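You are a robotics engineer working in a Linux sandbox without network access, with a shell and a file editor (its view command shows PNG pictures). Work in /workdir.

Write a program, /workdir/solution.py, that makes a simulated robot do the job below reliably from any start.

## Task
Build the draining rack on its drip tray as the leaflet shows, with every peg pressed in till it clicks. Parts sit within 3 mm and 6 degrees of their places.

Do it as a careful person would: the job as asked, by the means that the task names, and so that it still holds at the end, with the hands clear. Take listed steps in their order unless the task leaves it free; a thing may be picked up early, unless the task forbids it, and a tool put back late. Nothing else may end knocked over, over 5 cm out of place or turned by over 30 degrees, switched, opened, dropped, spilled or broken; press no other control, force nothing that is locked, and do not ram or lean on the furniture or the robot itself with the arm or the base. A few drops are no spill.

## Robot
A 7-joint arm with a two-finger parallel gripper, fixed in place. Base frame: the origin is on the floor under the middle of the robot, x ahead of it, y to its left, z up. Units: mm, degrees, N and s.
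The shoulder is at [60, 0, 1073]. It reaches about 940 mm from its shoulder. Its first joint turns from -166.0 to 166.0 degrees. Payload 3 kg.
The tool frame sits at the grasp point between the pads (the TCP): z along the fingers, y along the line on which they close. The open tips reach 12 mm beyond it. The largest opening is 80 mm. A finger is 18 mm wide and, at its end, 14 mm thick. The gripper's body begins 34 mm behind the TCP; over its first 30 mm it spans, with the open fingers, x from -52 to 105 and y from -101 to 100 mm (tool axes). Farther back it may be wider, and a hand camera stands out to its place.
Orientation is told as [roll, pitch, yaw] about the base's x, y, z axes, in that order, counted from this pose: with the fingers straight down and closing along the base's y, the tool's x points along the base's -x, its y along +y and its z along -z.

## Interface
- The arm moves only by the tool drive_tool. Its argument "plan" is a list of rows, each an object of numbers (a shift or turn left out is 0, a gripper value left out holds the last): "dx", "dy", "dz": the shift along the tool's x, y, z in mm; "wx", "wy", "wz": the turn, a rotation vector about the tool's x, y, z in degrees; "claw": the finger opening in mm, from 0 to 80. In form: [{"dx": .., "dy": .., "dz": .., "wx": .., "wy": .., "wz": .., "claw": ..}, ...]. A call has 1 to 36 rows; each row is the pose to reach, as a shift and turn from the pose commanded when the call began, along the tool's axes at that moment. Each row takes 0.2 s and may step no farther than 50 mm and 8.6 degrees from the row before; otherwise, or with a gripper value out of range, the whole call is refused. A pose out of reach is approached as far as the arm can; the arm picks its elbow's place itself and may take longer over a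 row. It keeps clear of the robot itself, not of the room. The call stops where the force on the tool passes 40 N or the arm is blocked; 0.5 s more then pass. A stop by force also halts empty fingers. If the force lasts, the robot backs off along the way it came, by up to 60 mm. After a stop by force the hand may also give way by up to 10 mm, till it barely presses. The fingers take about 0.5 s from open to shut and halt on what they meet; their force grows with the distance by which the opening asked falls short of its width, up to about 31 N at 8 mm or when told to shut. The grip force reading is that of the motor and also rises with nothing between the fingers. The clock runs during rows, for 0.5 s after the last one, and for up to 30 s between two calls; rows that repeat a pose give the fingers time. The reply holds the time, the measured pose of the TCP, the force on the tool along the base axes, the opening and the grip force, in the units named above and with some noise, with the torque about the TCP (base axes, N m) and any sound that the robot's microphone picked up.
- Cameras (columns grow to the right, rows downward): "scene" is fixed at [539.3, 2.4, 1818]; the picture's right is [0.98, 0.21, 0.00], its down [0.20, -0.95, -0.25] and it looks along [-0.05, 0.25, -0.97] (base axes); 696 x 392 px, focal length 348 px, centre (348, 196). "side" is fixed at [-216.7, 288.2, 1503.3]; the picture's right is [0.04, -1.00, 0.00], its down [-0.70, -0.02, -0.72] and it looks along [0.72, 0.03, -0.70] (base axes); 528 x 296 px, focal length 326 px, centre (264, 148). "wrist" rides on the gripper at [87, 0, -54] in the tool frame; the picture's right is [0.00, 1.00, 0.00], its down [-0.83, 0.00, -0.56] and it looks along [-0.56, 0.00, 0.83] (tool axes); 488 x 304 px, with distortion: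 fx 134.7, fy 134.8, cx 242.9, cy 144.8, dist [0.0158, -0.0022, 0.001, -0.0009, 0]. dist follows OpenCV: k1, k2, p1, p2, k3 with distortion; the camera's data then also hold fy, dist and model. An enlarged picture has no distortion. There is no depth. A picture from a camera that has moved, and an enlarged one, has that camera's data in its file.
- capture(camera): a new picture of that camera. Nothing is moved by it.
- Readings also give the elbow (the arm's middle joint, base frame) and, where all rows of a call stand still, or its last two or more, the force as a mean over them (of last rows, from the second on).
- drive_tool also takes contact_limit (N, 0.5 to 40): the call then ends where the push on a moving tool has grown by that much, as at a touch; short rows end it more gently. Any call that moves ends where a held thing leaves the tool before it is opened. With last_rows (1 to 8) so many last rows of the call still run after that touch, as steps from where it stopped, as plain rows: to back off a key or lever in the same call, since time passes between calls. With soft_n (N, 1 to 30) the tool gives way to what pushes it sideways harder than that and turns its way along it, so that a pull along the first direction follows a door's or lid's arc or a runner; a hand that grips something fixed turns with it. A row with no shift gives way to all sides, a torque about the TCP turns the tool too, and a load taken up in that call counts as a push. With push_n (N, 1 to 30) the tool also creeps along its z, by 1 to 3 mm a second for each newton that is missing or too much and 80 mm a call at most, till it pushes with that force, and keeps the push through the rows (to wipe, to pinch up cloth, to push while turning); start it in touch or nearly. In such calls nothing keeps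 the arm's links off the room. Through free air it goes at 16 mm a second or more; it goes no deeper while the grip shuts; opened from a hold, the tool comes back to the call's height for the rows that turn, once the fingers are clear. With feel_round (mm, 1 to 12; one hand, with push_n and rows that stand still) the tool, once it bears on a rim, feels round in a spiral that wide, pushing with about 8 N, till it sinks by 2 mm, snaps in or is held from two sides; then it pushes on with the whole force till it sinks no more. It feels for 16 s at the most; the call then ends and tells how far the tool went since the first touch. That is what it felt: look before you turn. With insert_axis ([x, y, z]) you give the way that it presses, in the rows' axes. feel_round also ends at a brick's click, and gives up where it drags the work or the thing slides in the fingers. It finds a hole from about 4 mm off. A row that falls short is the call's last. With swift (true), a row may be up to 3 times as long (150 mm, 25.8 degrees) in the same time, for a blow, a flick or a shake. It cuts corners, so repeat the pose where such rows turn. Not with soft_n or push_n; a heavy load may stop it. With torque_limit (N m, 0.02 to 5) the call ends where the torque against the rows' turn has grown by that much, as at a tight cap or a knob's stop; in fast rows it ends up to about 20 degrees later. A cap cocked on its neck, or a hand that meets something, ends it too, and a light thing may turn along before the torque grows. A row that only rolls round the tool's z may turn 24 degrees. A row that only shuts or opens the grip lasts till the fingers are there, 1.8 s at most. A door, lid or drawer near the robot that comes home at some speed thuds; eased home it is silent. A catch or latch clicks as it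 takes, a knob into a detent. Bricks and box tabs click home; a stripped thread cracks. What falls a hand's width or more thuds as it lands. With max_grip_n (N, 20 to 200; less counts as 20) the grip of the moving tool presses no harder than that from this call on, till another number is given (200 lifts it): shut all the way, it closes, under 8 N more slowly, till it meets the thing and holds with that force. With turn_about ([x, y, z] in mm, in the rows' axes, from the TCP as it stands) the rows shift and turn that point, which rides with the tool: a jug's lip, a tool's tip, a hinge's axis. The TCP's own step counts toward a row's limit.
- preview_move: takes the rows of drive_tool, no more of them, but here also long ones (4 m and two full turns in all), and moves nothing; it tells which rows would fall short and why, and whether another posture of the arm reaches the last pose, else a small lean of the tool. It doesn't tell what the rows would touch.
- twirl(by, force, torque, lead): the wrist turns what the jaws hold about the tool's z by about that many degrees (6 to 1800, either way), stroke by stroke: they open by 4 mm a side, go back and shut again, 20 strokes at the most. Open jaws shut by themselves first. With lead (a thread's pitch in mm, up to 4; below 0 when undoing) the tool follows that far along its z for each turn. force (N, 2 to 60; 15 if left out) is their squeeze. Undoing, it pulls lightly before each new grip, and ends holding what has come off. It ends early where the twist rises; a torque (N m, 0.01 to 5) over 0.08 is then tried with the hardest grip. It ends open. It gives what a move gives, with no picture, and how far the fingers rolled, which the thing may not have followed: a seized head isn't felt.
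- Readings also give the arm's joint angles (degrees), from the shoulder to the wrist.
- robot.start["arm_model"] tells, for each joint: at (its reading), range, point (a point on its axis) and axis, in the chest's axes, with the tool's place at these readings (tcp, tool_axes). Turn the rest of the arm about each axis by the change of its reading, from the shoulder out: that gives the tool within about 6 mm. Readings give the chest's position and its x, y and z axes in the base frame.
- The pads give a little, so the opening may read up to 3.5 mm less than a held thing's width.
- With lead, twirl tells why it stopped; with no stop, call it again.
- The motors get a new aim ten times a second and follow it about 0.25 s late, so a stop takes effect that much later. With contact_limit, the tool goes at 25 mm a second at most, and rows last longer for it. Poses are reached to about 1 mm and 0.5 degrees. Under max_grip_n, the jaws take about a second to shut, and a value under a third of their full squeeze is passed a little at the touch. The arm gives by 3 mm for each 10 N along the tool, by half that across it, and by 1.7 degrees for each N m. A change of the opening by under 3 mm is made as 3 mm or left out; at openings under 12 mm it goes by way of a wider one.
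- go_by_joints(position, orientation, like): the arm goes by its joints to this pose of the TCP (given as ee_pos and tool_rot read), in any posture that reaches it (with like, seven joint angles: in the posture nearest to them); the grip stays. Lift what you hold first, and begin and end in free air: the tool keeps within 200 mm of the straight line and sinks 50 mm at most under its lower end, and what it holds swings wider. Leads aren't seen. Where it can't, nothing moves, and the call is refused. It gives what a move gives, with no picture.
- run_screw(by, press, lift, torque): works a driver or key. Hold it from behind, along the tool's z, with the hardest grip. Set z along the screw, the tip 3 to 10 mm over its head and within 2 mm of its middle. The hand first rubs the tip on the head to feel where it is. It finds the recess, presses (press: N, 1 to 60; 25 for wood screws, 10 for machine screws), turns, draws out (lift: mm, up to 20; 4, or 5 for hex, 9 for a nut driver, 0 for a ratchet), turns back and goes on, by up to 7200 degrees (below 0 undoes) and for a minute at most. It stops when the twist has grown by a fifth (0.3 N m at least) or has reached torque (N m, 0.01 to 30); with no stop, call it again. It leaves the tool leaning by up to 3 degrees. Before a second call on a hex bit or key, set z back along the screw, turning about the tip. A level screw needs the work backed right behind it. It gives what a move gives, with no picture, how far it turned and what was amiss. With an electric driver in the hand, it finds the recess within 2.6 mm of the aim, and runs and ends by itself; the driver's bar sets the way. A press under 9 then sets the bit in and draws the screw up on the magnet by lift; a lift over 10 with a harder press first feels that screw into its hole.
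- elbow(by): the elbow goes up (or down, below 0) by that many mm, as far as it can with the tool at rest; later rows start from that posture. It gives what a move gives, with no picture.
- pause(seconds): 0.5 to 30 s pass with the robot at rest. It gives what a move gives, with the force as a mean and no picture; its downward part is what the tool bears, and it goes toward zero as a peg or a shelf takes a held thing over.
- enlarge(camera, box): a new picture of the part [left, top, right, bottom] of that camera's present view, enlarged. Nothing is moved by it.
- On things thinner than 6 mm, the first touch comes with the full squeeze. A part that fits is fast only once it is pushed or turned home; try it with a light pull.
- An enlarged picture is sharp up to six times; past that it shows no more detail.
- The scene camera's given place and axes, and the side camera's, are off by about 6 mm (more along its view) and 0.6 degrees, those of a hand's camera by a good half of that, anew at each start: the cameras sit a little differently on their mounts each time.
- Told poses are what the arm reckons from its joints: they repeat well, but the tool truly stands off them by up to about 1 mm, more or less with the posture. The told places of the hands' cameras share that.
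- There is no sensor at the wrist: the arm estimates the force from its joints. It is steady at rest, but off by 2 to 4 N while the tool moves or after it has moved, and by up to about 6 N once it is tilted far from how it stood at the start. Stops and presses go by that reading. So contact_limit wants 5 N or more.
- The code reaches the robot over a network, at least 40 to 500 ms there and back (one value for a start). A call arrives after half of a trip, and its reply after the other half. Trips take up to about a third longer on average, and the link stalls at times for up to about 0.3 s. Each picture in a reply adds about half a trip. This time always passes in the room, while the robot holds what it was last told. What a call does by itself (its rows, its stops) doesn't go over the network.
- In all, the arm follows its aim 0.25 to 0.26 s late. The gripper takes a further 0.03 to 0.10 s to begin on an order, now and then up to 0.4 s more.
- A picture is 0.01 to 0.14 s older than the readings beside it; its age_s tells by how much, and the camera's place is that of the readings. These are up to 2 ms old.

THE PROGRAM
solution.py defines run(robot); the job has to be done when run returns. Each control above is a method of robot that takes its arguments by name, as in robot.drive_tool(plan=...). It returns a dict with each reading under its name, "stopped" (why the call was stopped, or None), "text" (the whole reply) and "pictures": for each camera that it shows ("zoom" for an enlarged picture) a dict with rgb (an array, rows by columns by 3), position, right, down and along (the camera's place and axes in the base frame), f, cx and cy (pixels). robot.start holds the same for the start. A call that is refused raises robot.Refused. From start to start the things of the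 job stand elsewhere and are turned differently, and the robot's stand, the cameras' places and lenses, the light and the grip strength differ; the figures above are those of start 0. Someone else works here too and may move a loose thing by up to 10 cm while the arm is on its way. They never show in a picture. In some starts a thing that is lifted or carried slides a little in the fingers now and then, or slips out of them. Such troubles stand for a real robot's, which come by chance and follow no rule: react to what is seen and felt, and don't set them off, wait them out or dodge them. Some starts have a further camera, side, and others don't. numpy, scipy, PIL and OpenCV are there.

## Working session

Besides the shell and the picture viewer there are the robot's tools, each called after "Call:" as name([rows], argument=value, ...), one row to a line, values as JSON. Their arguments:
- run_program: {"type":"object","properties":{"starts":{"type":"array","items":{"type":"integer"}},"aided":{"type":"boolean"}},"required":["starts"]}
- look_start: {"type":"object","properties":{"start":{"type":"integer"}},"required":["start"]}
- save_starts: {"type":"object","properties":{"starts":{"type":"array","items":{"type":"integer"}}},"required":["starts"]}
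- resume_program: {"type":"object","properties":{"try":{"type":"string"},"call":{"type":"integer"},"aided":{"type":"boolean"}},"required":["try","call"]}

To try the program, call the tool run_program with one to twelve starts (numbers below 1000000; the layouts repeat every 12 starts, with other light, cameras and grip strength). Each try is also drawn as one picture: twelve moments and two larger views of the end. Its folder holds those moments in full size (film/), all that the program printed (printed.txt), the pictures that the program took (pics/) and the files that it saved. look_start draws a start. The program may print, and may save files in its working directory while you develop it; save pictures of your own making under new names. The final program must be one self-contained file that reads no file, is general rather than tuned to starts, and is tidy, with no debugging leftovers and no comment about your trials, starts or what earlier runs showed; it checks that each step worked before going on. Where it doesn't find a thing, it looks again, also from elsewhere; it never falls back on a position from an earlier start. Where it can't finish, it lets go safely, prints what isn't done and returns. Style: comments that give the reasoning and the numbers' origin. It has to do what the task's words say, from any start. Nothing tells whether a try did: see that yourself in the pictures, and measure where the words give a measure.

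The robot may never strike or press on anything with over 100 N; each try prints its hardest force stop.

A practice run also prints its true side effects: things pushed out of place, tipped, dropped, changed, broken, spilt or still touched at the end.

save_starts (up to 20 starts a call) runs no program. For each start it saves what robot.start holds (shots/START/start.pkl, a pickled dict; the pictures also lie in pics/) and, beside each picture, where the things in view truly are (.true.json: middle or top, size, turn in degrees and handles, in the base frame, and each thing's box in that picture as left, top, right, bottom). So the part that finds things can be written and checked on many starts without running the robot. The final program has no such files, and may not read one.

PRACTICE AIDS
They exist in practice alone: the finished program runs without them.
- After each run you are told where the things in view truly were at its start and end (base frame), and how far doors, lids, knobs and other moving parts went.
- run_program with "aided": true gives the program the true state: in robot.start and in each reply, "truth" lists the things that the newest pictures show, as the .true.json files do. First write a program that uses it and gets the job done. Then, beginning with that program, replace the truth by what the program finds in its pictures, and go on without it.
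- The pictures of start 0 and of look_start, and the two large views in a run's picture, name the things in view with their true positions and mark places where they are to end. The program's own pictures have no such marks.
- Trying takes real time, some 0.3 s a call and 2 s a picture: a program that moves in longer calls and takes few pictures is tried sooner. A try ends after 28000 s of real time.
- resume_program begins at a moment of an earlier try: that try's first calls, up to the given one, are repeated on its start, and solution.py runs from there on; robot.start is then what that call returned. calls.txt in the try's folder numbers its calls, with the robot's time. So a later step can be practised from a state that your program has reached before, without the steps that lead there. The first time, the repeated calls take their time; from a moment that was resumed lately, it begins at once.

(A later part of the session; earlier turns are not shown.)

```bash
cd /workdir; cat src/p2_arm.py src/p3_plan.py
```

```text
# ------------------------------------------------------------------------------------------------ arm

class Arm:
    """The robot's controls in terms of poses, and what the arm can reach."""

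    LEG = 20  # rows to a call: they turn by less than 180 degrees, so their rotation vectors can't be mistaken

    def __init__(self, robot):
        self.robot, self.state = robot, robot.start
        model = robot.start["arm_model"]
        chest = frame(robot.start["chest axes"], robot.start["chest position"])
        self.zero, self.limits = np.array(model["at"]), np.array(model["range"])
        self.axes = np.array(model["axis"]) @ chest[:3, :3].T
        self.pivots = apply(chest, np.array(model["point"]))
        self.tool = chest @ frame(model["tool_axes"], model["tcp"])
        self.shoulder = self.pivots[0]
        self.aim = self.pose  # the commanded pose, from which rows count
        self.holding = self.clicked = False
        self.bench = None  # the tray's frame, once it is known: it tells where the wall is

    @property
    def pose(self):
        rotation = Rotation.from_euler("xyz", self.state["tool_rot"], degrees=True)
        return pose(self.state["ee_pos"], rotation.as_rotvec(degrees=True)) @ DOWN

    @property
    def width(self):
        return self.state["width"]

    @property
    def force(self):
        return np.array(self.state["wrist_force"])

    @property
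    def push(self):
        """How hard the tool presses down."""
        return self.force[2]

    def bearing(self, points):
        offset = points - self.shoulder
        return np.degrees(np.arctan2(offset[..., 1], offset[..., 0]))

    def forward(self, joints):
        """The tool's poses, and each joint's axis and pivot, for a stack of joint angles."""
        T, axes, pivots = pose(np.zeros((len(joints), 3))), [], []
        for axis, pivot, change in zip(self.axes, self.pivots, (joints - self.zero).T):
            axes.append(T[:, :3, :3] @ axis)
            pivots.append(T[:, :3, :3] @ pivot + T[:, :3, 3])
            T = T @ pose(pivot) @ about(axis, change) @ pose(-pivot)
        return T @ self.tool, np.stack(axes, 1), np.stack(pivots, 1)

    @staticmethod
    def lean_and_yaw(T, near):
        """The tool's turn as a lean from straight down after a yaw, which is taken close to near."""
        lean = swing(-Z, T[..., :3, 2])
        yaw = turn_of(pose(turn=-lean) @ T @ DOWN)[..., 2]
        return lean, near + (yaw - near + 180) % 360 - 180

    def solve(self, T):
        """For a stack of poses: joint angles with the elbow up, their strain (inf: out of reach), and
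        three points in the forearm and the wrist, which are about 60 thick in radius."""
        bearing = self.bearing(T[:, :3, 3] - 250 * T[:, :3, 2])
        middle = self.limits[6].mean()
        joints = np.tile([0.0, 15, 0, 95, 0, 70, 0], (len(T), 1))
        joints[:, 0], joints[:, 6] = bearing, bearing - self.lean_and_yaw(T, bearing - middle)[1]
        mobility = np.array([1, 1, 0.05, 1, 1, 1, 1])  # the arm itself hardly swings its elbow aside
        for _ in range(14):  # damped Newton steps, in which 300 mm count as much as a radian
            now, axes, pivots = self.forward(joints)
            error = np.c_[(T - now)[:, :3, 3] / 300, np.radians(turn_of(T @ inv(now)))]
            jacobian = np.concatenate([np.cross(axes, now[:, None, :3, 3] - pivots) / 300, axes], 2)
            weighted = jacobian * mobility[:, None]
            normal = np.swapaxes(jacobian, 1, 2) @ weighted + 0.002 * np.eye(6)
            step = np.degrees(weighted @ np.linalg.solve(normal, error[..., None]))[..., 0]
            joints += step * np.minimum(1, 25 / (abs(step).max(1, keepdims=True) + 1e-9))
        joints[:, 6] = middle + (joints[:, 6] - middle + 180) % 360 - 180
        limits = self.limits.copy()
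        limits[3, 0] = 24  # about here the arm is stretched straight
        spare = np.minimum(joints - limits[:, 0], limits[:, 1] - joints).min(1)
        links = np.stack([(pivots[:, 3] + pivots[:, 4]) / 2, pivots[:, 4], apply(T, -207 * Z[None])[:, 0]], 1)
        if self.bench is not None:  # 2 mm from the wall count as a degree from a joint's limit
            hand, wrist = (abs(apply(inv(self.bench), points)[..., 0]).max(1)
                           for points in (apply(T, HAND.skin(40)), links))
            spare = np.minimum(spare, 5 + (ELBOW_ROOM - np.maximum(hand, wrist + 60)) / 2)
        reached = (norm(error, axis=1) < 0.005) & (spare > 10)
        return joints, np.where(reached, np.maximum(0, 30 - spare) / 10, np.inf), links

    def eased(self, poses):
        """Of poses in the order of liking, the first that is easy to reach, else the first within reach."""
        strain = self.solve(poses)[1]
        return poses[np.argmax((strain < 1.5) * 1 + np.isfinite(strain))]

    def path(self, goal, stride=45, turn=8):
        """Poses on the straight way to the goal, a row apart. The wrist turns the way its range allows."""
        start = self.aim
        here, there = self.state["joint angles"], self.solve(goal[None])[0][0]
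        lean0, yaw0 = self.lean_and_yaw(start, here[0] + here[2] - here[6])
        small = norm(turn_of(goal @ inv(start))) < 10
        lean1, yaw1 = self.lean_and_yaw(goal, yaw0 if small else there[0] + there[2] - there[6])
        shift = (goal - start)[:3, 3]
        rows = int(max(norm(shift) / stride, (abs(yaw1 - yaw0) + norm(lean1 - lean0)) / turn)) + 1
        t = np.linspace(0, 1, rows + 1)[1:, None]
        yaws = about(Z, yaw0 + t[:, 0] * (yaw1 - yaw0))
        return pose(start[:3, 3] + t * shift, lean0 + t * (lean1 - lean0)) @ yaws @ DOWN

    def listen(self, reply):
        heard = [line for line in reply["text"].splitlines() if line.startswith("heard")]
        self.clicked |= any(word in line for line in heard for word in ("snap", "click"))
        return reply

    def drive(self, steps, claw=None, **options):
        """One call with rows given as poses in the tool's frame."""
        rows = [dict(zip(("dx", "dy", "dz", "wx", "wy", "wz"), map(float, (*step[:3, 3], *turn_of(step)))))
                for step in steps]
        if claw is not None:
            rows = [dict(row, claw=float(claw)) for row in rows]
        try:
            self.state = self.listen(self.robot.drive_tool(plan=rows, **options))
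        except self.robot.Refused as refusal:
            raise Trouble(f"a move was refused: {refusal}") from refusal
        way, self.aim = self.aim[:3, :3] @ steps[-1][:3, 3], self.aim @ steps[-1]
        lag = np.r_[(self.pose - self.aim)[:3, 3], turn_of(self.pose @ inv(self.aim))]
        if self.state["stopped"] and "contact_limit" in options:  # the command stays on its line
            self.aim = pose(way * (lag[:3] @ way) / (way @ way)) @ self.aim
        elif self.state["stopped"] or "push_n" in options:
            self.aim = self.pose
        elif abs(self.push) < 6:
            # The arm moves in steps of about 1 mm and 0.5 degrees, so chasing a small lag only rocks it.
            self.aim = nudged(self.aim, lag * (1 if norm(lag) > 3 else 0.2))
        if self.holding and self.width < 6:  # the thinnest part is 12 wide
            self.holding = False
            raise Trouble("it slipped out of the fingers")

    def follow(self, poses, claw=None):
        """Goes through poses in free air that are a row apart."""
        for first in range(0, len(poses), self.LEG):
            leg = poses[first:first + self.LEG]
            self.drive(inv(self.aim) @ leg, claw)
            if self.state["stopped"] or norm((self.pose - leg[-1])[:3, 3]) > 40:
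                raise Trouble("the arm did not get there")

    def go(self, goal, claw=None):
        """Goes straight through free air; a held part is spared jolts."""
        for _ in range(8):
            poses = self.path(goal, 30, 6) if self.holding else self.path(goal)
            self.follow(poses[:self.LEG], claw)
            if len(poses) <= self.LEG:
                return
        raise Trouble("the arm did not get there")

    def settle(self, goal):
        """Goes to a pose that has to be met as well as the arm can."""
        for _ in range(4):
            self.go(goal)
            left = inv(self.pose) @ goal
            if norm(left[:3, 3]) < 1.3 and norm(turn_of(left)) < 0.8:
                return
        if norm(left[:3, 3]) > 2.5 or norm(turn_of(left)) > 2:
            raise Trouble("the arm did not get there")

    def slide(self, shift, limit=None, stride=10):
        """A slow straight move, which ends at a touch of limit N. Tells whether it touched."""
        rows = min(36, int(norm(shift) / stride) + 1)
        steps = np.linspace(0, 1, rows + 1)[1:, None] * (self.aim[:3, :3].T @ shift)
        self.drive(pose(steps), **({"contact_limit": limit} if limit else {}))
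        return bool(self.state["stopped"])

    def square_up(self):
        """Over many moves the elbow drifts aside, where it costs reach. This swings it back toward the top,
        by no joint over 35 degrees: then the tool strays by less than 25 mm meanwhile."""
        now = np.array(self.state["joint angles"])
        (upright,), (strain,), _ = self.solve(self.pose[None])
        if abs(now[2]) > 20 and np.isfinite(strain):
            like = now + (upright - now) * min(1, 35 / abs(upright - now).max())
            with suppress(self.robot.Refused):
                self.state = self.robot.go_by_joints(position=self.state["ee_pos"], like=like.tolist(),
                                                     orientation=self.state["tool_rot"])
                self.aim = self.pose

    def grip(self, opening):
        self.holding = False
        self.drive([pose()] * 2, opening)


# ---------------------------------------------------------------------------------------------- room

class HeightMap:
    """The highest point over each 2 mm cell of the bench, in the tray's frame.

    What is clear of this map at some pose is clear straight above it too, so the hand always comes
    from above and leaves upward.
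    """

    CELL, ORIGIN, SIZE = 2, np.array([-900, -500]), (950, 550)

    def __init__(self, tray, parts):
        self.tray, self.to_tray = tray, inv(tray)
        ticks = [o + self.CELL * np.arange(n) for o, n in zip(self.ORIGIN, self.SIZE)]
        u, v = np.meshgrid(*ticks, indexing="ij")
        heights = np.full(self.SIZE, TABLE_Z, np.float32)
        heights[self.within(u, v, BOARD_AREA)] = BOARD_Z
        heights[self.within(u, v, TRAY_AREA)] = RIM_Z
        heights[self.within(u, v, TRAY_AREA, -4)] = 0
        things = [(FITTINGS, tray), (HOLDER, tray)] + [(part.kind.shape, part.pose) for part in parts]
        for shape, T in things:
            points = apply(self.to_tray @ T, shape.skin(1.5))
            np.maximum.at(heights, self.cells(points), points[:, 2])
        self.solid = heights
        # The leaflet leans back by about 50 degrees, somewhere behind the tray: a ramp keeps the hand off.
        ramp = np.minimum(TABLE_Z + (v - 160) * np.tan(np.radians(55)), 330)
        behind = self.within(u, v, ((-450, 260), (160, 600)))
        self.maps = {0: np.where(behind, np.maximum(heights, ramp), heights).astype(np.float32)}

    @staticmethod
    def within(u, v, area, margin=0):
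        (u0, u1), (v0, v1) = area
        return (u >= u0 - margin) & (u <= u1 + margin) & (v >= v0 - margin) & (v <= v1 + margin)

    def cells(self, points):
        return tuple(np.clip((points[..., k] - self.ORIGIN[k]) / self.CELL + 0.5, 0, self.SIZE[k] - 1).astype(int)
                     for k in (0, 1))

    def top(self, points, margin):
        """The greatest height within margin of points in the tray's frame (margin below 0: the least)."""
        if margin not in self.maps:
            size = 2 * (abs(margin) // self.CELL) + 1
            disc = cv2.getStructuringElement(cv2.MORPH_ELLIPSE, (size, size))
            self.maps[margin] = (cv2.dilate if margin > 0 else cv2.erode)(self.maps[0], disc)
        return self.maps[margin][self.cells(points)]

    def lift(self, T, points):
        """How far points that ride on the poses T stay above what is truly under them."""
        points = apply(self.to_tray @ T, points)
        return (points[..., 2] - self.solid[self.cells(points)]).min(-1)

    def clearance(self, T, points, margin):
        """How far points that ride on the poses T stay above whatever lies within margin of them."""
        points = apply((self.to_tray @ T).astype(np.float32), points.astype(np.float32))
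        return (points[..., 2] - self.top(points, margin)).min(-1)


# ------------------------------------------------------------------------------------------ planning

@dataclass
class Plan:
    pick: np.ndarray     # the tool where it takes the part
    opening: float       # of the fingers on their way down
    width: float         # of the part between them
    in_hand: np.ndarray  # the part in the tool's frame
    target: np.ndarray   # where the part goes
    final: bool          # whether that is its seat


class Planner:
    """Chooses how to hold a part, and where to put it down in between if no one hold does the job.

    Costs are rough grades: 0 is ideal, and putting a part down once more costs REGRIP.
    """

    REGRIP = 5
    RELEASE = 10     # the fingers open by this much to let go
    MOST_LEAN = 78   # of the tool from straight down; beyond that the wrist comes too near the bench
    PRESS_LEAN = 45  # at more of a lean a peg is only stood in its hole, and then gripped anew from above

    def __init__(self, arm, room):
        self.arm, self.room = arm, room

    def rate(self, tools, openings, margin=2):
        """The cost of having the tool at each of these poses, with the fingers at these openings."""
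        room = self.room
        fingers = both_fingers(FINGER.skin(7), openings)
        cost = np.where(room.clearance(tools, fingers, margin) > 0.5, 0.0, np.inf)
        ok = np.isfinite(cost)
        cost[ok] += np.where(room.clearance(tools[ok], HAND.skin(12), 6) > 2, 0, np.inf)
        ok = np.isfinite(cost)
        if not ok.any():
            return cost
        tools = tools[ok]
        _, strain, links = self.arm.solve(tools)
        reached = np.isfinite(strain)
        if reached.any():  # the hand also has to get away again: back along itself, then up
            away = raised(tools[reached] @ pose(-30 * Z), 100)
            strain[reached] = np.maximum(strain[reached], self.arm.solve(away)[1])
        strain[room.clearance(pose(), links, 60) < 75] = np.inf
        tight = (0.5 * (room.clearance(tools, fingers[ok], margin + 4) < 2.5)
                 + 1.5 * (room.clearance(tools, HAND.skin(12), 12) < 6))
        lean = angle(tools[:, :3, 2], -Z)
        cost[ok] = strain + tight + (lean / 30) ** 2 + 2 * (lean > 65)
        return cost

    def allows(self, tool, opening):
        """Whether the hand fits in at this pose at all; plans keep it a few mm farther off things."""
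        return self.room.clearance(tool, np.vstack([HAND.skin(6), both_fingers(FINGER.skin(3), opening)]), 0) > 0

    def grade(self, kind, places, spare, misfit=3, aside=0):
        """For the part at each place and each hold: the best symmetry's cost, its index and the tool's pose.

        The fingers always close along a level line; the pads turn a part that is askew by up to misfit.
        """
        grips, widths, _ = kind.grips
        tools = places[:, None, None] @ grips @ pose(aside * Y)
        closing = tools[..., :3, 1]
        askew = np.degrees(np.arcsin(np.clip(abs(closing[..., 2]), 0, 1)))
        usable = (askew < misfit) & (angle(tools[..., :3, 2], -Z) < self.MOST_LEAN)
        level = closing[usable] * (1, 1, 0)
        turns = swing(closing[usable], level / norm(level, axis=1, keepdims=True))
        tools[usable] = nudged(tools[usable], np.c_[np.zeros_like(turns), turns])
        openings = np.broadcast_to(np.minimum(widths + spare, 80)[:, None], usable.shape)
        cost = np.full(usable.shape, np.inf)
        for chunk in np.array_split(np.argwhere(usable), usable.sum() // 2000 + 1):
            at = tuple(chunk.T)
            cost[at] = self.rate(tools[at], openings[at]) + askew[at] / 15
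        # Of equal ways, take the one with the camera on the robot's side: the wrist turns least.
        outward = tools[..., :3, 3] - self.arm.shoulder
        cost += 0.1 * (1 + np.sum(tools[..., :2, 0] * outward[..., :2], -1) / norm(outward[..., :2], axis=-1))
        best = cost.argmin(2)
        return cost.min(2), best, np.take_along_axis(tools, best[..., None, None, None], 2)[:, :, 0]

    def stopovers(self, kind, near, avoid=()):
        """Poses in which the part could be put down on a free, flat piece of the board, and their costs."""
        room = self.room
        (u0, u1), (v0, v1) = BOARD_AREA
        spots = np.array([(u, v, BOARD_Z) for u in range(u0, u1, 15) for v in range(v0, v1, 15)], float)
        reach = norm(apply(room.tray, spots)[:, :2] - self.arm.shoulder[:2], axis=1)
        crowded = sum(np.clip(room.top(spots, margin) - RIM_Z, 0, 60) / 60 for margin in (40, 70, 110))
        cost = crowded + abs(reach - 580) / 150 + norm(apply(room.tray, spots) - near, axis=1) / 500
        for point in avoid:
            cost += np.maximum(0, 250 - norm(apply(room.tray, spots) - point, axis=1)) / 20
        places, costs = [], []
        for rest, rest_cost in kind.rests:
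            if rest_cost is None:
                continue
            for yaw in (0,) if kind.is_round and rest[2, 2] > 0.9 else range(0, 360, 45):
                turned = about(Z, yaw) @ rest
                skin = apply(turned, kind.shape.skin(8))
                feet = spots[:, None] + skin[skin[:, 2] < skin[:, 2].min() + 25]
                flat = (room.top(feet, 24).max(1) <= BOARD_Z) & (room.top(feet, -10).min(1) >= BOARD_Z)
                if flat.any():
                    best = np.where(flat, cost, np.inf).argmin()
                    places.append(room.tray @ pose(spots[best] - kind.shape.lowest(turned) * Z) @ turned)
                    costs.append(self.REGRIP + rest_cost + cost[best] / 2)
        return np.array(places), np.array(costs)

    def parking(self, part, in_hand, width):
        """Where a part can be put down as it is held now."""
        stops, costs = self.stopovers(part.kind, part.pose[:3, 3])
        if len(stops):
            places = (stops[:, None] @ part.kind.symmetries).reshape(-1, 4, 4)
            tools = places @ inv(in_hand)
            costs = np.repeat(costs, len(part.kind.symmetries))
            costs[(abs(tools[:, 2, 1]) > 0.1) | (angle(tools[:, :3, 2], -Z) > self.MOST_LEAN + 5)] = np.inf
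            ok = np.isfinite(costs)
            costs[ok] += self.rate(tools[ok], np.full(ok.sum(), min(80, width + 24)))
            if np.isfinite(costs.min()):
                return places[costs.argmin()]
        raise Trouble("there is no place to put it down")

    def run_up(self, tool, opening):
        """From where the tool comes to this pose, as a shift: back along itself if that is free, else up."""
        back = -30 * tool[:3, 2]
        poses = pose(np.outer((0.33, 0.67, 1), back)) @ tool
        free = (self.room.clearance(poses, HAND.skin(12), 6).min() > 2
                and self.room.clearance(poses, both_fingers(FINGER.skin(7), opening), 2).min() > 0.5)
        return back if free else 30 * Z

    def rests_on_tips(self, tools, openings):
        return self.room.lift(tools, both_fingers(FINGER_TIP, openings)) < 1.5

    def picks(self, kind, T):
        """For each hold of a part at T: the cost of taking it so, the tool's pose and the fingers' opening."""
        if kind.is_round:  # count its turns from a level line: across the arm's reach, or across itself
            level = np.cross(Z, T[:3, 3] - self.arm.shoulder if abs(T[2, 2]) > 0.995 else T[:3, 2])
            level = np.cross(np.cross(T[:3, 2], level), T[:3, 2])
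            level /= norm(level)
            T = frame([np.cross(level, T[:3, 2]), level, T[:3, 2]], T[:3, 3])
        grips, widths, _ = kind.grips
        # Open wide where there is room, as that forgives an error in the part's place. Where there is
        # little, a lying peg may be taken off centre: it rolls to the middle as the fingers close.
        ways = [(24, 0, 0), (10, 0, 0.7)] + [(8, 4, 2), (8, -4, 2)] * int(kind.clicks and abs(T[2, 2]) < 0.2)
        options = []
        for spare, aside, penalty in ways:
            (cost,), _, (tools,) = self.grade(kind, T[None], spare, 25, aside)
            openings = np.minimum(widths + spare, 80)
            cost[kind.on_rim(grips[:, 0]) & ~self.rests_on_tips(tools, openings)] = np.inf
            options.append((cost + penalty, tools, openings))
        costs, tools, openings = (np.array(column) for column in zip(*options))
        best = costs.argmin(0), np.arange(len(widths))
        return costs[best], tools[best], openings[best]

    def plan(self, part, seat, avoid=(), failures=0):
        """The next handling of a part, or None. With no seat it is put aside, away from the points to avoid.

        From the second failure on the holds are shuffled, ever more, to get another one.
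        """
        kind = part.kind
        grips, widths, hold_cost = kind.grips
        hold_cost = hold_cost + np.random.default_rng(failures).uniform(0, 2 * max(0, failures - 1), len(hold_cost))
        pick_cost, picks, openings = self.picks(kind, part.pose)
        if np.isinf(pick_cost.min()):
            return None
        places, symmetry = pose()[None], np.zeros((1, len(widths)), int)
        direct = np.full(symmetry.shape, np.inf)
        if seat is not None:
            places = seat[None]
            direct, symmetry, tools = self.grade(kind, places, self.RELEASE)
            lean = angle(tools[..., :3, 2], -Z)
            direct += np.where(kind.clicks & (lean > self.PRESS_LEAN), self.REGRIP - 1,
                               2 * (lean / 30) ** 2 + hold_cost)  # seating wants a straight, firm hold
        onward = direct  # for each place and hold: the cost from putting the part down there to the end
        if np.min(pick_cost + hold_cost + direct) > self.REGRIP + 2:
            stops, stop_costs = self.stopovers(kind, part.pose[:3, 3], avoid)
            if len(stops):
                stop_cost, stop_symmetry, _ = self.grade(kind, stops, 24)
                for _ in range(3):  # a bar on its side may need three: into the open, on end, upright
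                    remaining = 0 if seat is None else (stop_cost + hold_cost + onward.min(0)).min(1)
                    onward = np.vstack([direct, stop_cost + (stop_costs + remaining)[:, None]])
                places, symmetry = np.vstack([places, stops]), np.vstack([symmetry, stop_symmetry])
        total = pick_cost + hold_cost + onward
        if np.isinf(total.min()):
            return None
        place, hold = np.unravel_index(total.argmin(), total.shape)
        return Plan(pick=picks[hold], opening=openings[hold], width=widths[hold],
                    in_hand=inv(grips[hold, symmetry[place, hold]]), target=places[place], final=place == 0)

    def shove(self, part):
        """For a peg that lies along a wall: a start for the shut fingers behind its end, and the shift that
        pushes it lengthwise to where it can be taken. None if there is no such stroke."""
        kind, T, room = part.kind, part.pose, self.room
        if not kind.clicks or abs(T[2, 2]) > 0.1:
            return None
        half, axis = -kind.shape.lowest(UPRIGHT), T[:3, 2] * (1, 1, 0) / norm(T[:2, 2])
        for wall in room.tray[:3, :2].T:  # all walls here run along or across the tray
            if abs(wall @ axis) > np.cos(np.radians(8)):
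                axis = wall
        core = np.outer(np.linspace(-half, half, 40), Z)
        strokes = []
        for way in (axis, -axis):
            for length in range(15, 300, 15):
                moved = pose(length * way) @ T
                if not 3 < room.lift(moved, core) < 10:  # it would run into something, or off an edge
                    break
                if np.isfinite(self.picks(kind, moved)[0].min()):
                    # The shut tips are 28 long along the way; they start 4 behind it and 4 over the bench.
                    behind = frame([np.cross(way, Z), way, Z], T[:3, 3] - (half + 18) * way + 10 * Z)
                    starts = (behind @ pose(np.outer(np.arange(-6, 7), X))[:, None] @ HALF_TURNS @ DOWN)
                    starts, shift = starts.reshape(-1, 4, 4), (length + 10) * way
                    costs = np.max([self.rate(pose(share * shift) @ starts, np.zeros(len(starts)), margin=0)
                                    for share in np.linspace(0, 1, length // 15 + 2)], axis=0)
                    costs += norm((starts - behind)[:, :3, 3], axis=1) / 20 + length / 100
                    costs += room.clearance(starts, both_fingers(FINGER.skin(7), 0), 2) < 0.5
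                    strokes.append((costs.min(), starts[costs.argmin()], shift))
                    break
        cost, *stroke = min(strokes, key=lambda item: item[0], default=(np.inf,))
        return stroke if np.isfinite(cost) else None
```

```bash
cd /workdir; sed -n 1,330p src/p4_vision.py
```

```text
# --------------------------------------------------------------------------------------------- vision

# Each material is a line in the plane of log(red / green) and log(green / blue), from glare to deep
# shade, with the tray taken as white. They were read off wrist pictures under varied light.
MATERIALS = {
    "board": [(0.09, 0.00), (0.24, 0.20)],
    "table": [(-0.17, 0.12), (-0.13, 0.03), (-0.05, -0.02)],
    "grey": [(0.00, 0.00), (0.00, -0.08)],  # the tray, and the pot, which is "dark" inside
    "green": [(-0.40, 0.13), (-0.90, 0.22)],
    "pale wood": [(0.01, 0.10), (0.10, 0.22), (0.20, 0.29), (0.32, 0.52)],
    "red wood": [(0.27, 0.27), (0.40, 0.42), (0.50, 0.60)],
}


def sigmoid(x):
    return 0.5 + 0.5 * np.tanh(x / 2)


def sample(image, pixels):
    """The image's values at a two-dimensional array of pixel places."""
    pixels = pixels.astype(np.float32)
    return cv2.remap(image, pixels[..., 0], pixels[..., 1], cv2.INTER_LINEAR, borderMode=cv2.BORDER_REPLICATE)


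class Camera:
    """What is learnt about a camera: how it truly sits against its told pose, and its colour cast."""

    def __init__(self):
        self.mount, self.white = pose(), np.full(3, 215.0)


class View:
    """An enlarged, so undistorted, picture; for the wrist camera with the tool's pose and opening."""

    def __init__(self, picture, camera, tool=None, opening=None):
        self.rgb = picture["rgb"].astype(np.float32)
        self.size = np.array(self.rgb.shape[1::-1])
        self.f, self.centre = picture["f"], np.array([picture["cx"], picture["cy"]]) - 0.5
        self.told = frame([picture["right"], picture["down"], picture["along"]], picture["position"])
        self.camera, self.tool, self.opening = camera, tool, opening
        self.depths, self.likeness = None, {}

    @property
    def pose(self):
        return self.told @ self.camera.mount

    def project(self, points):
        """Pixels of points in the camera's frame."""
        return self.centre + self.f * points[..., :2] / np.maximum(points[..., 2:], 1)

    def cells(self, points, border=0):
        """The row and column of each point, and whether it lies in the picture."""
        pixels = self.project(points)
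        inside = ((pixels >= border) & (pixels <= self.size - 1 - border)).all(-1) & (points[..., 2] > 10)
        pixels = np.clip(pixels + 0.5, 0, self.size - 1).astype(int)
        return (pixels[..., 1], pixels[..., 0]), inside

    def cover(self, parts=()):
        """Notes for each pixel how far off the hand or one of these parts is there."""
        body = HAND.skin(3)
        hand = np.vstack([both_fingers(FINGER.skin(1.5), self.opening), body[body[:, 0] < 30]])
        points = np.vstack([apply(self.tool, hand)] + [apply(p.pose, p.kind.shape.skin(1.5)) for p in parts])
        points = apply(inv(self.pose), points)
        cells, inside = self.cells(points)
        depths = np.full(self.rgb.shape[:2], np.inf, np.float32)
        np.minimum.at(depths, (cells[0][inside], cells[1][inside]), points[inside, 2])
        size = 2 * int(self.f / 110) + 3  # closes the gaps between the points, from 100 mm on
        self.depths = cv2.erode(depths, np.ones((size, size), np.uint8))

    def like(self, colour):
        """How much each pixel looks like this material, from 0 to 1."""
        if not self.likeness:
            white = self.camera.white
            logs = np.log(cv2.GaussianBlur(self.rgb, (0, 0), 0.8) * (white[1] / white).astype(np.float32) + 4)
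            tint = (logs[..., 0] - logs[..., 1]) + 1j * (logs[..., 1] - logs[..., 2])
            gaps = {}
            for name, line in MATERIALS.items():
                line = [complex(*point) for point in line]
                gaps[name] = np.min([abs(tint - a - (b - a) * np.clip(((tint - a) / (b - a)).real, 0, 1))
                                     for a, b in zip(line, line[1:])], axis=0)
            for name, gap in gaps.items():
                rival = np.min([g for other, g in gaps.items() if other != name], axis=0)
                self.likeness[name] = sigmoid((rival - gap) / 0.02).astype(np.float32)
            self.likeness["dark"] = self.likeness["grey"] * sigmoid((np.log(0.5 * white[1]) - logs[..., 1]) / 0.12)
            washed_out = sigmoid((self.rgb[..., :2].min(2) - 247) / 2)  # glare leaves pale wood no colour
            self.likeness["pale wood"] = np.maximum(self.likeness["pale wood"], 0.6 * washed_out)
        return self.likeness[colour]


def clipped(corners, depths):
    """Points that span the part of a convex body in which these depths of its corners are above 0."""
    kept = depths > 0
    share = depths[kept, None] / (depths[kept, None] - depths[~kept])
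    cuts = corners[kept, None] + share[..., None] * (corners[~kept] - corners[kept, None])
    return np.vstack([corners[kept], cuts.reshape(-1, 3)])


def outline(view, shape, T):
    """Points about 3 pixels apart on the visible edges of a shape at the pose T in the camera's frame.

    Gives the points in the shape's frame, their outward normals in the picture and their inner colours.
    """
    eye = inv(T)[:3, 3]
    loops = [(corners, colour, False) for corners, colour in zip(shape.pieces, shape.colours)]
    loops += [(corners, colour, True) for corners, facing, colour in shape.marks
              if angle(facing, (eye - corners[0]) / norm(eye - corners[0])) < 78]
    body = np.zeros(view.rgb.shape[:2], np.uint8)
    found = [(np.zeros((0, 3)), np.zeros((0, 2)), np.zeros(0, object), np.zeros(0, bool))]
    for corners, colour, is_mark in loops:
        corners = clipped(corners, apply(T, corners)[:, 2] - 20)  # the end of a bar may lie behind the camera
        if not len(corners):
            continue
        seen = apply(T, corners)
        pixels = view.project(seen)
        a = cv2.convexHull(pixels.astype(np.float32), returnPoints=False)[:, 0]
        if not is_mark:
            cv2.fillConvexPoly(body, np.round(pixels[a] * 16).astype(np.int32), 1, shift=4)
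        b = np.roll(a, -1)
        sides = pixels[b] - pixels[a]
        lengths = norm(sides, axis=1) + 1e-9
        ends = np.cumsum(lengths)
        along = np.arange(1.5, ends[-1], 3)
        i = np.searchsorted(ends, along)
        near, far = (ends[i] - along) / seen[a[i], 2], (along - ends[i] + lengths[i]) / seen[b[i], 2]
        points = corners[a[i]] + (corners[b[i]] - corners[a[i]]) * (far / (near + far))[:, None]
        normals = sides[i, ::-1] * (1, -1) / lengths[i, None]
        found.append((points, normals, np.full(len(i), colour, object), np.full(len(i), is_mark)))
    points, normals, colours, marked = (np.concatenate(column) for column in zip(*found))
    seen = apply(T, points)
    cells, keep = view.cells(seen, border=5)
    beyond, _ = view.cells(seen + np.c_[normals, np.zeros(len(seen))] * seen[:, 2:] * 2.5 / view.f)
    keep &= marked | (body[beyond] == 0)  # where two pieces meet there is no edge
    if view.depths is not None:
        keep &= view.depths[cells] > seen[:, 2] - 6
    return points[keep], normals[keep], colours[keep]


def edges(view, pixels, normals, colours, reach):
    """The four best edges within reach along each normal: their offsets in pixels and their strengths."""
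    steps = np.arange(-int(reach) - 3, int(reach) + 3.1, 0.5)
    lines = pixels[:, None] + steps[:, None] * normals[:, None]
    sideways = (normals[:, ::-1] * (1, -1))[:, None]
    profile = sum(sample(view.rgb, lines + k * sideways) for k in (-1, 0, 1)) / 3
    slope = 2 * gaussian_filter1d(profile, 1.8, axis=1, order=1)
    steep = norm(slope, axis=2)
    strength = np.tanh(norm(slope / (profile + 25), axis=2) / 0.08)
    for colour in set(colours) - {None}:  # an edge counts more where the part's own colour ends
        mine = colours == colour
        ending = -2 * gaussian_filter1d(sample(view.like(colour), lines[mine]), 3, axis=1, order=1)
        strength[mine] *= 0.4 + 0.6 * np.tanh(np.maximum(ending, -0.03) / 0.1)
    before, after = np.roll(steep, 1, 1), np.roll(steep, -1, 1)
    strength *= (steep >= before) & (steep > after) & (abs(steps) <= reach)
    offsets = steps + np.clip(0.25 * (before - after) / (before - 2 * steep + after - 1e-6), -0.5, 0.5)
    best = np.argsort(-strength, axis=1)[:, :4]
    return np.take_along_axis(offsets, best, 1), np.take_along_axis(strength, best, 1)


@dataclass
class Match:
    values: np.ndarray
    support: float  # the share of the visible outline that lies on an edge of the picture
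    length: int     # points on the visible outline
    detail: float   # as support, but ends and notches, which alone fix some value, count as much as long sides

    @property
    def quality(self):
        return (self.support + self.detail) / 2


def fit(scene, doubt, reaches):
    """Finds the values that lay outlines on the pictures' edges.

    scene(values) lists (view, shape, pose in that camera's frame). doubt is how far each value may be
    expected to lie from 0, and reaches how far edges are sought in each round, in mm.
    """
    doubt = np.array(doubt, float)
    values = np.zeros(len(doubt))
    for reach in reaches:
        varied = [scene(values + step) for step in 0.01 * np.eye(len(values))]
        found = []
        for k, (view, shape, T) in enumerate(scene(values)):
            points, normals, colours = outline(view, shape, T)
            if len(points) < 5:
                continue
            seen = apply(T, points)
            pixels, scale = view.project(seen), view.f / np.median(seen[:, 2])
            slopes = [np.sum((view.project(apply(other[k][2], points)) - pixels) * normals, 1) / 0.01
                      for other in varied]
            span = np.clip(reach * scale, 2.5, 40)
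            found.append((np.transpose(slopes), *edges(view, pixels, normals, colours, span),
                          np.full(len(points), span), np.full(len(points), max(1.0, 0.6 * scale))))
        if not found:
            return Match(values, 0.0, 0, 0.0)
        slopes, offsets, strengths, spans, slack = (np.concatenate(column) for column in zip(*found))
        step, rows = np.zeros(len(values)), np.arange(len(slopes))
        for share in (0.8, 0.6, 0.45, 0.35, 0.3, 0.3):  # each point trusts the strong edge near the fit so far
            misses = offsets - (slopes @ step)[:, None]
            weights = strengths / (1 + (misses / (share * spans[:, None])) ** 2) ** 2
            choice = weights.argmax(1)
            weighted = slopes.T * weights[rows, choice] / 4  # neighbours err alike: taken as 2 pixels each
            step = np.linalg.solve(weighted @ slopes + np.diag(doubt ** -2),
                                   weighted @ offsets[rows, choice] - values / doubt ** 2)
        values = values + step
    misses = offsets - (slopes @ step)[:, None]
    hits = np.max(np.minimum(1, strengths / 0.3) * (abs(misses) < slack[:, None]), axis=1)
    leverage = np.sum(slopes @ inv(slopes.T @ slopes + np.diag(doubt ** -2)) * slopes, 1)
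    return Match(values, hits.mean(), len(hits), np.average(hits, weights=leverage + 1e-9))


def freedom(T, shifts, turns):
    """Six steps for nudged(): these shifts along T's axes and these turns about them."""
    return block_diag(T[:3, :3].T * np.array(shifts)[:, None], T[:3, :3].T * np.array(turns)[:, None])


def looseness(kind, T, size):
    """Steps that each move the part's outline by about size; a long part slides more easily lengthwise."""
    half = np.vstack(kind.shape.pieces).max(0)
    radii = np.sqrt(np.sum(half ** 2) - half ** 2)
    return freedom(T, size * np.maximum(1, half / 35), np.minimum(2 * size, np.degrees(size / radii)))


def fit_pose(views, shape, guess, steps, reaches=(4, 2.5, 1.5, 1)):
    """Fits a pose that may differ from the guess by about one of each of the steps."""
    steps = steps[steps.any(1)]
    cameras, count = [inv(view.pose) for view in views], len(steps)
    # The arm's told poses are up to 1 mm off, so each of several views may shift a little on its own.
    play = 0.4 * (len(views) > 1)

    def scene(values):
        T = nudged(guess, values[:count] @ steps)
        shifts = pose(play * values[count:].reshape(-1, 2) @ (X, Y))
        return [(view, shape, shift @ camera @ T) for view, camera, shift in zip(views, cameras, shifts)]

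    match = fit(scene, np.ones(count + 2 * len(views)), reaches)
    return nudged(guess, match.values[:count] @ steps), match


def contrast(views, shape, T, tries, gap):
    """For poses near T: how unlike the picture is gap mm inside and outside the outline, from 0 to 1."""
    total, count = np.zeros(len(tries)), 40  # what shows only a short piece of outline counts for less
    for view in views:
        camera = inv(view.pose)
        points, normals, colours = outline(view, shape, camera @ T)
        if len(points) < 5:
            continue
        every = len(points) // 120 + 1
        points, normals, colours = points[::every], normals[::every], colours[::every]
        seen = apply(camera @ tries, points)
        pixels = view.project(seen)
        across = normals * np.clip(gap * view.f / np.median(seen[..., 2]), 1.5, 15)
        inner, outer = sample(view.rgb, pixels - across), sample(view.rgb, pixels + across)
        strength = np.tanh(norm((inner - outer) / ((inner + outer) / 2 + 25), axis=2) / 0.4)
        for colour in set(colours) - {None}:
            mine, like = colours == colour, view.like(colour)
            ending = sample(like, (pixels - across)[:, mine]) - sample(like, (pixels + across)[:, mine])
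            strength[:, mine] = 0.3 * strength[:, mine] + 0.7 * ending
        total, count = total + every * strength.sum(1), count + every * len(points)
    return total / count


def grope(views, shape, T, steps):
    """Homes in on a pose from several steps off, by ever closer random tries. Gives it with its contrast."""
    rng = np.random.default_rng(0)
    for size in (1.5, 1.2, 1, 0.8, 0.6, 0.4, 0.25):
        moves = rng.normal(0, size, (250, len(steps))) @ steps
        scores = contrast(views, shape, T, nudged(T, moves), 3.5 * size)
        T = nudged(T, moves[np.argsort(-scores)[:8]].mean(0))
    return T, contrast(views, shape, T, T[None], 1.5)[0]


def shown(views, colour, points):
    """The colour's likeness summed over the views at these points, and how many views see each one."""
    total = count = 0
    for view in views:
        cells, inside = view.cells(apply(inv(view.pose).astype(np.float32), points.astype(np.float32)))
        inside &= view.depths[cells] > 1e6  # what a known thing may account for is left out
        total, count = total + view.like(colour)[cells] * inside, count + inside
    return total, count


def evidence(views, kind, poses):
    """How much more of its colours the views show on the part than round it, for a stack of poses."""
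    score = 0
    for colour, on, off in kind.probes:
        total, count = shown(views, colour, apply(poses, np.vstack([on, off])))
        share = (total + 0.05) / (count + 0.25)  # a point that no view sees counts as 0.2
        score = score + share[:, :len(on)].mean(1) - 0.6 * share[:, len(on):].mean(1)
    return score / len(kind.probes)


def candidates(views, kind, room, near=None):
    """Poses in which the views may show such a part, each with its contrast, less a little for being far off."""
    grid = np.mgrid[slice(*TABLE_AREA[0], 6), slice(*TABLE_AREA[1], 6), :1]
    spots = grid.reshape(3, -1).T.astype(float)
    spots[:, 2] = room.solid[room.cells(spots)]
    wanted = room.top(spots, 0) < spots[:, 2] + 35  # not on the leaflet, whose drawings look like parts
    if near is not None:
        wanted &= norm(apply(room.tray, spots)[:, :2] - near[:2], axis=1) < 160
    colour, on, _ = kind.probes[0]
    middle, skin = pose(-on.mean(0)), spread(kind.shape.skin(3), 60)
    leaning = about(Y, (45, 60, 75, 105, 120, 135)) if kind.clicks else ()  # a peg often falls across an edge
    found = []
    for rest in (*(rest for rest, _ in kind.rests), *leaning):
        turned = rest @ middle
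        places = spots - kind.shape.lowest(turned) * Z
        total, seen = shown(views, colour, apply(room.tray, places))
        share = (total / (seen + 0.5)).reshape(grid.shape[1:3])
        # No part is over 55 wide: a wider patch of its colour is furniture. Thin lines are colour fringes.
        share = cv2.morphologyEx(share, cv2.MORPH_TOPHAT, np.ones((11, 11), np.uint8))
        share = cv2.GaussianBlur(share, (0, 0), 1).ravel() * wanted
        best = np.argsort(-share)[:700]
        best = best[share[best] > 0.15]
        if not len(best):
            continue
        yaws = [0] if kind.is_round and abs(rest[2, 2]) > 0.9 else np.arange(0, 360, 7)
        poses = room.tray @ (pose(places[best, None], np.multiply.outer(yaws, Z)) @ turned).reshape(-1, 4, 4)
        poses = raised(poses, -room.lift(poses, skin))
        scores = np.concatenate([evidence(views, kind, part) for part in np.array_split(poses, len(yaws) // 8 + 1)])
        for _ in range(4):
            if scores.max() > 0.15:
                T = poses[scores.argmax()]
                scores[norm((poses - T)[:, :3, 3], axis=1) < 30] = 0
                T, score = grope(views, kind.shape, T, looseness(kind, T, 3.5))
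                if kind.clicks:  # a peg ends; an edge of the furniture, which looks much like it, goes on
                    beyond = T @ pose(np.outer((-2, 2), kind.foot(UPRIGHT)))
                    score -= contrast(views, kind.shape, T, beyond, 1.5).max()
                if -8 < room.lift(T, skin) < 8:  # it neither floats nor sinks
                    found.append((T, score - (0 if near is None else norm(T[:2, 3] - near[:2]) / 2000)))
```

```bash
cd /workdir; sed -n 331,600p src/p4_vision.py
```

```text
    return found


def fallen_pots(views, room, near=None):
    """As candidates(), for a pot whose dark mouth doesn't show: a greyish patch with the pot's outline.

    The tray is grey too, and has many edges, so the best try of each tile of the bench is fitted and judged.
    """
    shape, skin = POT_BODY, spread(POT_BODY.skin(3), 100)
    turns = [UPRIGHT, *(about(Z, np.arange(0, 180, 15)) @ LYING), *(about(Z, np.arange(0, 360, 15)) @ about(Y, 105))]
    tile, tries = np.mgrid[-21:22:7, -21:22:7, :1].reshape(3, -1).T, []

    def greyness(poses):
        total, seen = shown(views, "grey", apply(poses, skin))
        return np.minimum(1, 2.5 * total.sum(1) / (seen.sum(1) + 20))  # the rest mirrors what is round it

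    for middle in np.mgrid[slice(*TABLE_AREA[0], 49), slice(*TABLE_AREA[1], 49), :1].reshape(3, -1).T:
        spots = apply(room.tray, middle + tile)
        far = near is not None and norm((spots - near)[:, :2], axis=1).min() > 200
        if far or greyness(pose(spots + 20 * Z)).max() < 0.5:
            continue
        best = []
        for turn in turns:
            poses = pose(spots) @ turn
            poses = raised(poses, -room.lift(poses, skin))
            scores = contrast(views, shape, poses[len(tile) // 2], poses, 3) * greyness(poses)
            best.append((scores.max(), poses[scores.argmax()]))
        tries += sorted(best, key=lambda item: -item[0])[:2]
    found = []
    for _, T in sorted(tries, key=lambda item: -item[0])[:80]:
        T, match = fit_pose(views, shape, T, looseness(POT, T, 3), (6, 4, 2.5, 1.5))
        if match.length > 60 and -8 < room.lift(T, skin) < 8:
            found.append((T, (match.quality - 0.25) * greyness(T[None])[0]))
    return found


def lookalikes(kind, T):
    """Poses that look much like T: a bar rolled over, the divider's fins turned, a lying pot end for end."""
    if kind is DIVIDER:
        return T @ about(Z, (0, 30, 60))
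    if kind is POT and abs(T[2, 2]) < 0.9:
        return T @ about(X, (0, 180))
    return T @ about(X, (0, 90, 180, 270)) if kind in (BEARER, RAIL) else T[None]


def laid_flat(kind, T, room):
    """The nearest pose in which the part rests flat on the table, the board or the tray's floor."""
    ups = np.array([(rest @ symmetry)[2, :3] for rest, _ in kind.rests for symmetry in kind.symmetries])
    up = T[:3, :3] @ ups[np.argmax(ups @ T[2, :3])]
    flat = nudged(T, np.r_[0, 0, 0, swing(up, Z)])
    gaps = room.tray[2, 3] + np.array([TABLE_Z, BOARD_Z, 0]) - kind.shape.lowest(flat)
    gaps = gaps[room.lift(raised(flat, gaps), kind.shape.skin(4)) < 3]  # only levels that there are at this place
    return raised(flat, gaps[abs(gaps).argmin()])


def realigned(views, kind, T, match):
    """A bar's long edges fit anywhere along it, and its holes one pitch off: so a fit is tried all along it."""
    if kind.is_round or kind is DIVIDER or match.detail > 0.88:
        return T, match
    fits = [fit_pose(views, kind.shape, start, looseness(kind, start, 1))
            for start in T @ pose(np.outer(range(-105, 106, 7), X))]
    # A scrap of outline fits anywhere; and of two fits that are about as good, the nearer is the likelier.
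    scores = [fitted.quality * (fitted.length > 0.6 * match.length) - norm((other - T)[:3, 3]) / 800
              for other, fitted in fits]
    return fits[np.argmax(scores)] if max(scores) > match.quality + 0.06 else (T, match)


def measure(views, kind, guess, room):
    """The exact pose of a loose part from close views, and how well it matches."""
    shape, skin = kind.shape, kind.shape.skin(4)
    groped, _ = grope(views, shape, guess, looseness(kind, guess, 2.5))
    fits = [fit_pose(views, shape, T, looseness(kind, T, 2)) for T in lookalikes(kind, groped)]

    def score(T, match):  # a pose that floats or sinks by more than the pictures' error is unlikely
        return match.quality - np.clip(abs(room.lift(T, skin)) - 3, 0, 8) / 40

    scores = [score(*item) for item in fits]
    # Pictures tell tilt and height least well. So a pose that rests flat wins if it fits about as well.
    for T in (*lookalikes(kind, guess), fits[np.argmax(scores)][0]):
        flat = laid_flat(kind, T, room)
        flat, _ = grope(views, shape, flat, looseness(kind, flat, 2.5) * (1, 1, 0, 0, 0, 1))
        fits.append(fit_pose(views, shape, flat, np.diag((2, 2, 0.3, 0, 0, 2)), (2.5, 1.5, 1)))
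        scores.append(score(*fits[-1]) + 0.06)
    T, match = realigned(views, kind, *fits[np.argmax(scores)])
    sunk = -room.lift(T, skin)
    return raised(T, sunk * (0 < sunk < 3)), match


def measure_seated(views, kind, target):
    """The pose of a part that is thought to be in its seat; the divider may have any turn in there."""
    shape, yaws = (DIVIDER_TOP, range(-40, 50, 10)) if kind is DIVIDER else (kind.shape, [0])
    turn = 4 if kind is DIVIDER else 1
    T, match = max((fit_pose(views, shape, start, np.diag((1.5, 1.5, 0.1, 0.4, 0.4, turn)), (2.5, 1.5, 1))
                    for start in target @ about(Z, yaws)), key=lambda item: item[1].quality)
    # Pictures tell height least well: it counts as down in its seat unless a freer fit is clearly better.
    high, high_match = fit_pose(views, shape, raised(T, 3), np.diag((1.5, 1.5, 3, 2, 2, 1)))
    return (shape, high, high_match) if high_match.support > match.support + 0.08 else (shape, T, match)


def measure_hold(view, kind, expected):
    """The pose of a part in the fingers, where it can only slide and turn flat between the pads."""
    x, y, z = view.tool[:3, :3].T
    lever = np.cross(np.radians(y), (expected - view.tool)[:3, 3])
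    slips = np.array([np.r_[x, 0, 0, 0], np.r_[z, 0, 0, 0], np.r_[lever, y]])
    play = np.array([np.r_[0.5 * y, 0, 0, 0], np.r_[0, 0, 0, 0.3 * x], np.r_[0, 0, 0, 0.3 * z],
                     np.r_[0, 0, 0, expected[:3, 2] * (kind is DIVIDER)]])
    down = -(x[2] * slips[0] + z[2] * slips[1])

    def best_of(starts, freedom):
        fits = [fit_pose([view], kind.shape, nudged(expected, start), np.vstack([freedom, play]), (3, 2, 1.5, 1))
                for start in starts]
        scores = [match.detail - start.any() * (0.05 if match.quality > 0.7 else 0.2)
                  - norm(turn_of(T @ inv(expected))) / 100 for start, (T, match) in zip(starts, fits)]
        return max(scores), fits[np.argmax(scores)]

    # Sliding straight down is by far the likeliest. One picture can be read in several ways, so a part
    # that has slid, and still more one that has turned, must fit clearly better. Pegs are too light to turn.
    score, best = best_of(np.outer(range(0, MOST_SLIDE + 1, 3), down), np.vstack([0.5 * slips, 0.7 * down]))
    if score < 0.65 and not kind.clicks:
        others = []
        for turn in range(-66, 67, 6):  # what hangs from the very tips may swing far
            moves = np.array(list(itertools.product(range(-15, 16, 3), range(-6, 31, 3), [0]))) @ slips
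            swung = view.tool @ about(Y, turn) @ inv(view.tool) @ expected
            tries = nudged(swung, moves)
            scores = contrast([view], kind.shape, tries[len(tries) // 2], tries, 2)
            others += [(scores[k], tries[k]) for k in np.argsort(-scores)[:2]]
        fits = [fit_pose([view], kind.shape, T, np.vstack([2 * slips, play]), (3, 2, 1.5, 1))
                for _, T in sorted(others, key=lambda item: -item[0])[:20]]
        other = max(fits, key=lambda item: item[1].detail * (item[1].length > 100))
        if other[1].detail > max(score + 0.15, 0.7):
            best = other
    return realigned([view], kind, *best)


def measure_miss(view, kind, held, seat, carrier):
    """For a peg that stands on the rim of its hole: its pose, and its seat, as one and the same picture shows them.

    The touch tells the foot's height, which a picture from one side can't.
    """
    foot, rim = kind.foot(held), kind.foot(raised(seat, kind.entry))
    ray = foot - view.pose[:3, 3]
    held = pose(ray * (rim[2] - 0.5 - foot[2]) / ray[2]) @ held
    tilts = [np.r_[np.cross(np.radians(axis), held[:3, 3] - foot), axis] for axis in (X, Y)]
    held, _ = fit_pose([view], kind.shape, held, np.vstack([np.diag((1.5, 1.5, 0.2, 0, 0, 0)), tilts]), (2.5, 1.5, 1))
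    shape, T = carrier
    seen, match = fit_pose([view], shape, T, np.diag((1.0, 1, 0, 0, 0, 0.3)), (2.5, 1.5, 1))
    return held, seen @ inv(T) @ seat if match.quality > 0.6 else seat


def footness(view, T):
    """Whether the end of a plate peg at T that points to the camera is its foot (above 0) or its top.

    From the end face to the side, the shading steps twice on the chamfered foot and once on the rounded
    top. A hidden end shows no step, and gives about 0.
    """
    eye = (inv(T) @ view.pose)[:3, 3]
    radii, heights = np.transpose([(1.5, -40), *FOOT, (6, -35)])
    along = np.linspace(0, 3, 61)
    radii, heights = (np.interp(along, range(4), values) for values in (radii, heights * -np.sign(eye[2])))
    turns = np.arctan2(eye[1], eye[0]) + np.radians(np.arange(-52, 53, 3))[:, None]
    points = np.stack(np.broadcast_arrays(radii * np.cos(turns), radii * np.sin(turns), heights), -1)
    shade = np.log(sample(view.rgb, view.project(apply(inv(view.pose) @ T, points))).mean(2) + 10)
    shade = shade.reshape(5, 7, -1).mean(1)
    steps = np.tanh(abs(shade[:, 4:] - shade[:, :-4]) / 0.08)  # samples 20 and 40 lie on the chamfer's edges
    return np.median(steps[:, 34:43].max(1) - 0.6 * steps[:, 14:29].max(1))


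MOUTH_SHADE = 0.45  # the pot's mouth shows 0.15 to 0.35 of the tray's brightness, its upturned base 0.65


def mouth_shade(views, T):
    """How bright the pictures are where a pot at T has its mouth, with the tray as 1."""
    shades = []
    for view in views:
        cells, inside = view.cells(apply(inv(view.pose) @ T, POT_MOUTH.skin(4)))
        shades += list(view.rgb[cells][inside].mean(1) / view.camera.white.mean())
    return np.median(shades) if shades else MOUTH_SHADE


def mouth_up(views, T):
    """Whether a pot that stands at T, or the other way up, shows its mouth."""
    return mouth_shade(views, T if T[2, 2] > 0 else T @ UPSIDE_DOWN) <= MOUTH_SHADE


def match_tray(view, around, span, cell, margin, yaws, heights):
    """Slides a plan of the tray and its surroundings over the picture, as seen from above.

    Tries each yaw and floor height within span of the point around. Gives the likeness and the pose.
    """
    (u0, u1), (v0, v1) = TRAY_AREA
    corner = np.array([u0 - margin[0], v0 - margin[1]])
    v, u = np.mgrid[corner[1]:v1 + margin[1]:cell, corner[0]:u1 + margin[0]:cell]
    plan = np.full(u.shape + (2,), (-0.14, -0.15), np.float32)  # redness and brightness against the tray's
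    plan[HeightMap.within(u, v, BOARD_AREA)] = 0.21, -0.7
    plan[HeightMap.within(u, v, TRAY_AREA)] = 0, 0
    green = np.round((FITTINGS.skin(3)[:, :2] - corner) / cell).astype(int)
    plan[green[:, 1], green[:, 0]] = -0.4, -0.6
    plan[np.hypot(u - RING[0], v - RING[1]) < 27] = 0, 0
    logs = np.log(cv2.GaussianBlur(view.rgb, (0, 0), 1) + 4)
    channels = [logs[..., 0] - logs[..., 1], np.ascontiguousarray(logs[..., 1])]
    rows, columns = (n + 2 * int(span / cell) for n in u.shape)
    grid = np.stack([*np.mgrid[:rows, :columns][::-1], np.zeros((rows, columns))], -1) * cell
    grid[..., :2] += corner - int(span / cell) * cell
    best = (-1, None)
    for yaw, height in itertools.product(yaws, heights):
        T = pose((*around[:2], height), yaw * Z)
        pixels = view.project(apply(inv(view.pose) @ raised(T, RIM_Z), grid))
        likeness = sum(weight * cv2.matchTemplate(sample(channel, pixels), plan[..., k].copy(), cv2.TM_CCOEFF_NORMED)
                       for k, (channel, weight) in enumerate(zip(channels, (0.7, 0.3))))
        _, peak, _, where = cv2.minMaxLoc(likeness)
        if peak > best[0]:
            best = (peak, T @ pose((*((np.array(where) - int(span / cell)) * cell), 0)))
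    return best


def pad_edges(opening):
    """Two sharp edges of each black pad, on the camera's side: its tip and its back."""
    lines = both_fingers(np.array([(9, 2.5, 9.4), (9, 7.5, 9.4), (9, 9.2, 0), (9, 9.2, 8)]), opening)
    return Shape([], None, [(line, X, None) for line in lines.reshape(4, 2, 3)])


def calibrate(views, pad_views, tray):
    """Fits the tray's pose and the wrist camera's mount together; the pads tie the camera to the tool."""
    all_pads = [(view, pad_edges(view.opening)) for view in pad_views]
    camera = views[0].camera
    for pads, reaches in (([], (10, 8, 6, 4, 3)), (all_pads, (5, 3, 2, 1.5, 1, 1))):
        mount = camera.mount

        def scene(values):
            undo = inv(mount @ pose(values[:3], values[3:6]))
            trays = pose(values[10:].reshape(-1, 3)) @ nudged(tray, np.r_[values[6:9], 0, 0, values[9]])
            return ([(view, FITTINGS, undo @ inv(view.told) @ T) for view, T in zip(views, trays)]
                    + [(view, shape, undo @ inv(view.told) @ view.tool) for view, shape in pads])

        # The mount's shift and turn, the tray's shift and yaw, and the error of the arm's pose in each view.
        match = fit(scene, (3, 3, 5, 0.5, 0.5, 0.5, 10, 10, 15, 3) + (0.5, 0.5, 0.5) * len(views), reaches)
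        camera.mount = mount @ pose(match.values[:3], match.values[3:6])
        tray = nudged(tray, np.r_[match.values[6:9], 0, 0, match.values[9]])
    return tray, match


def tray_white(views, tray):
    """The colour of the bare tray, leaving out what is overexposed."""
    floor = apply(tray, np.mgrid[-60:61:6, -80:81:6, :1].reshape(3, -1).T)
    colours = []
    for view in views:
        cells, inside = view.cells(apply(inv(view.pose), floor))
        colours.append(view.rgb[cells][inside])
    colours = np.vstack(colours)
    limit = max(245, np.percentile(colours.max(1), 10))
    return np.median(colours[colours.max(1) <= limit], axis=0)


def is_there(views, shape, T, match):
    """True fits rest on edges for over 0.7 of the outline and have a contrast over 0.55; false ones far less."""
    return match.length > 25 and match.support > 0.65 and contrast(views, shape, T, T[None], 1.5)[0] > 0.3
```

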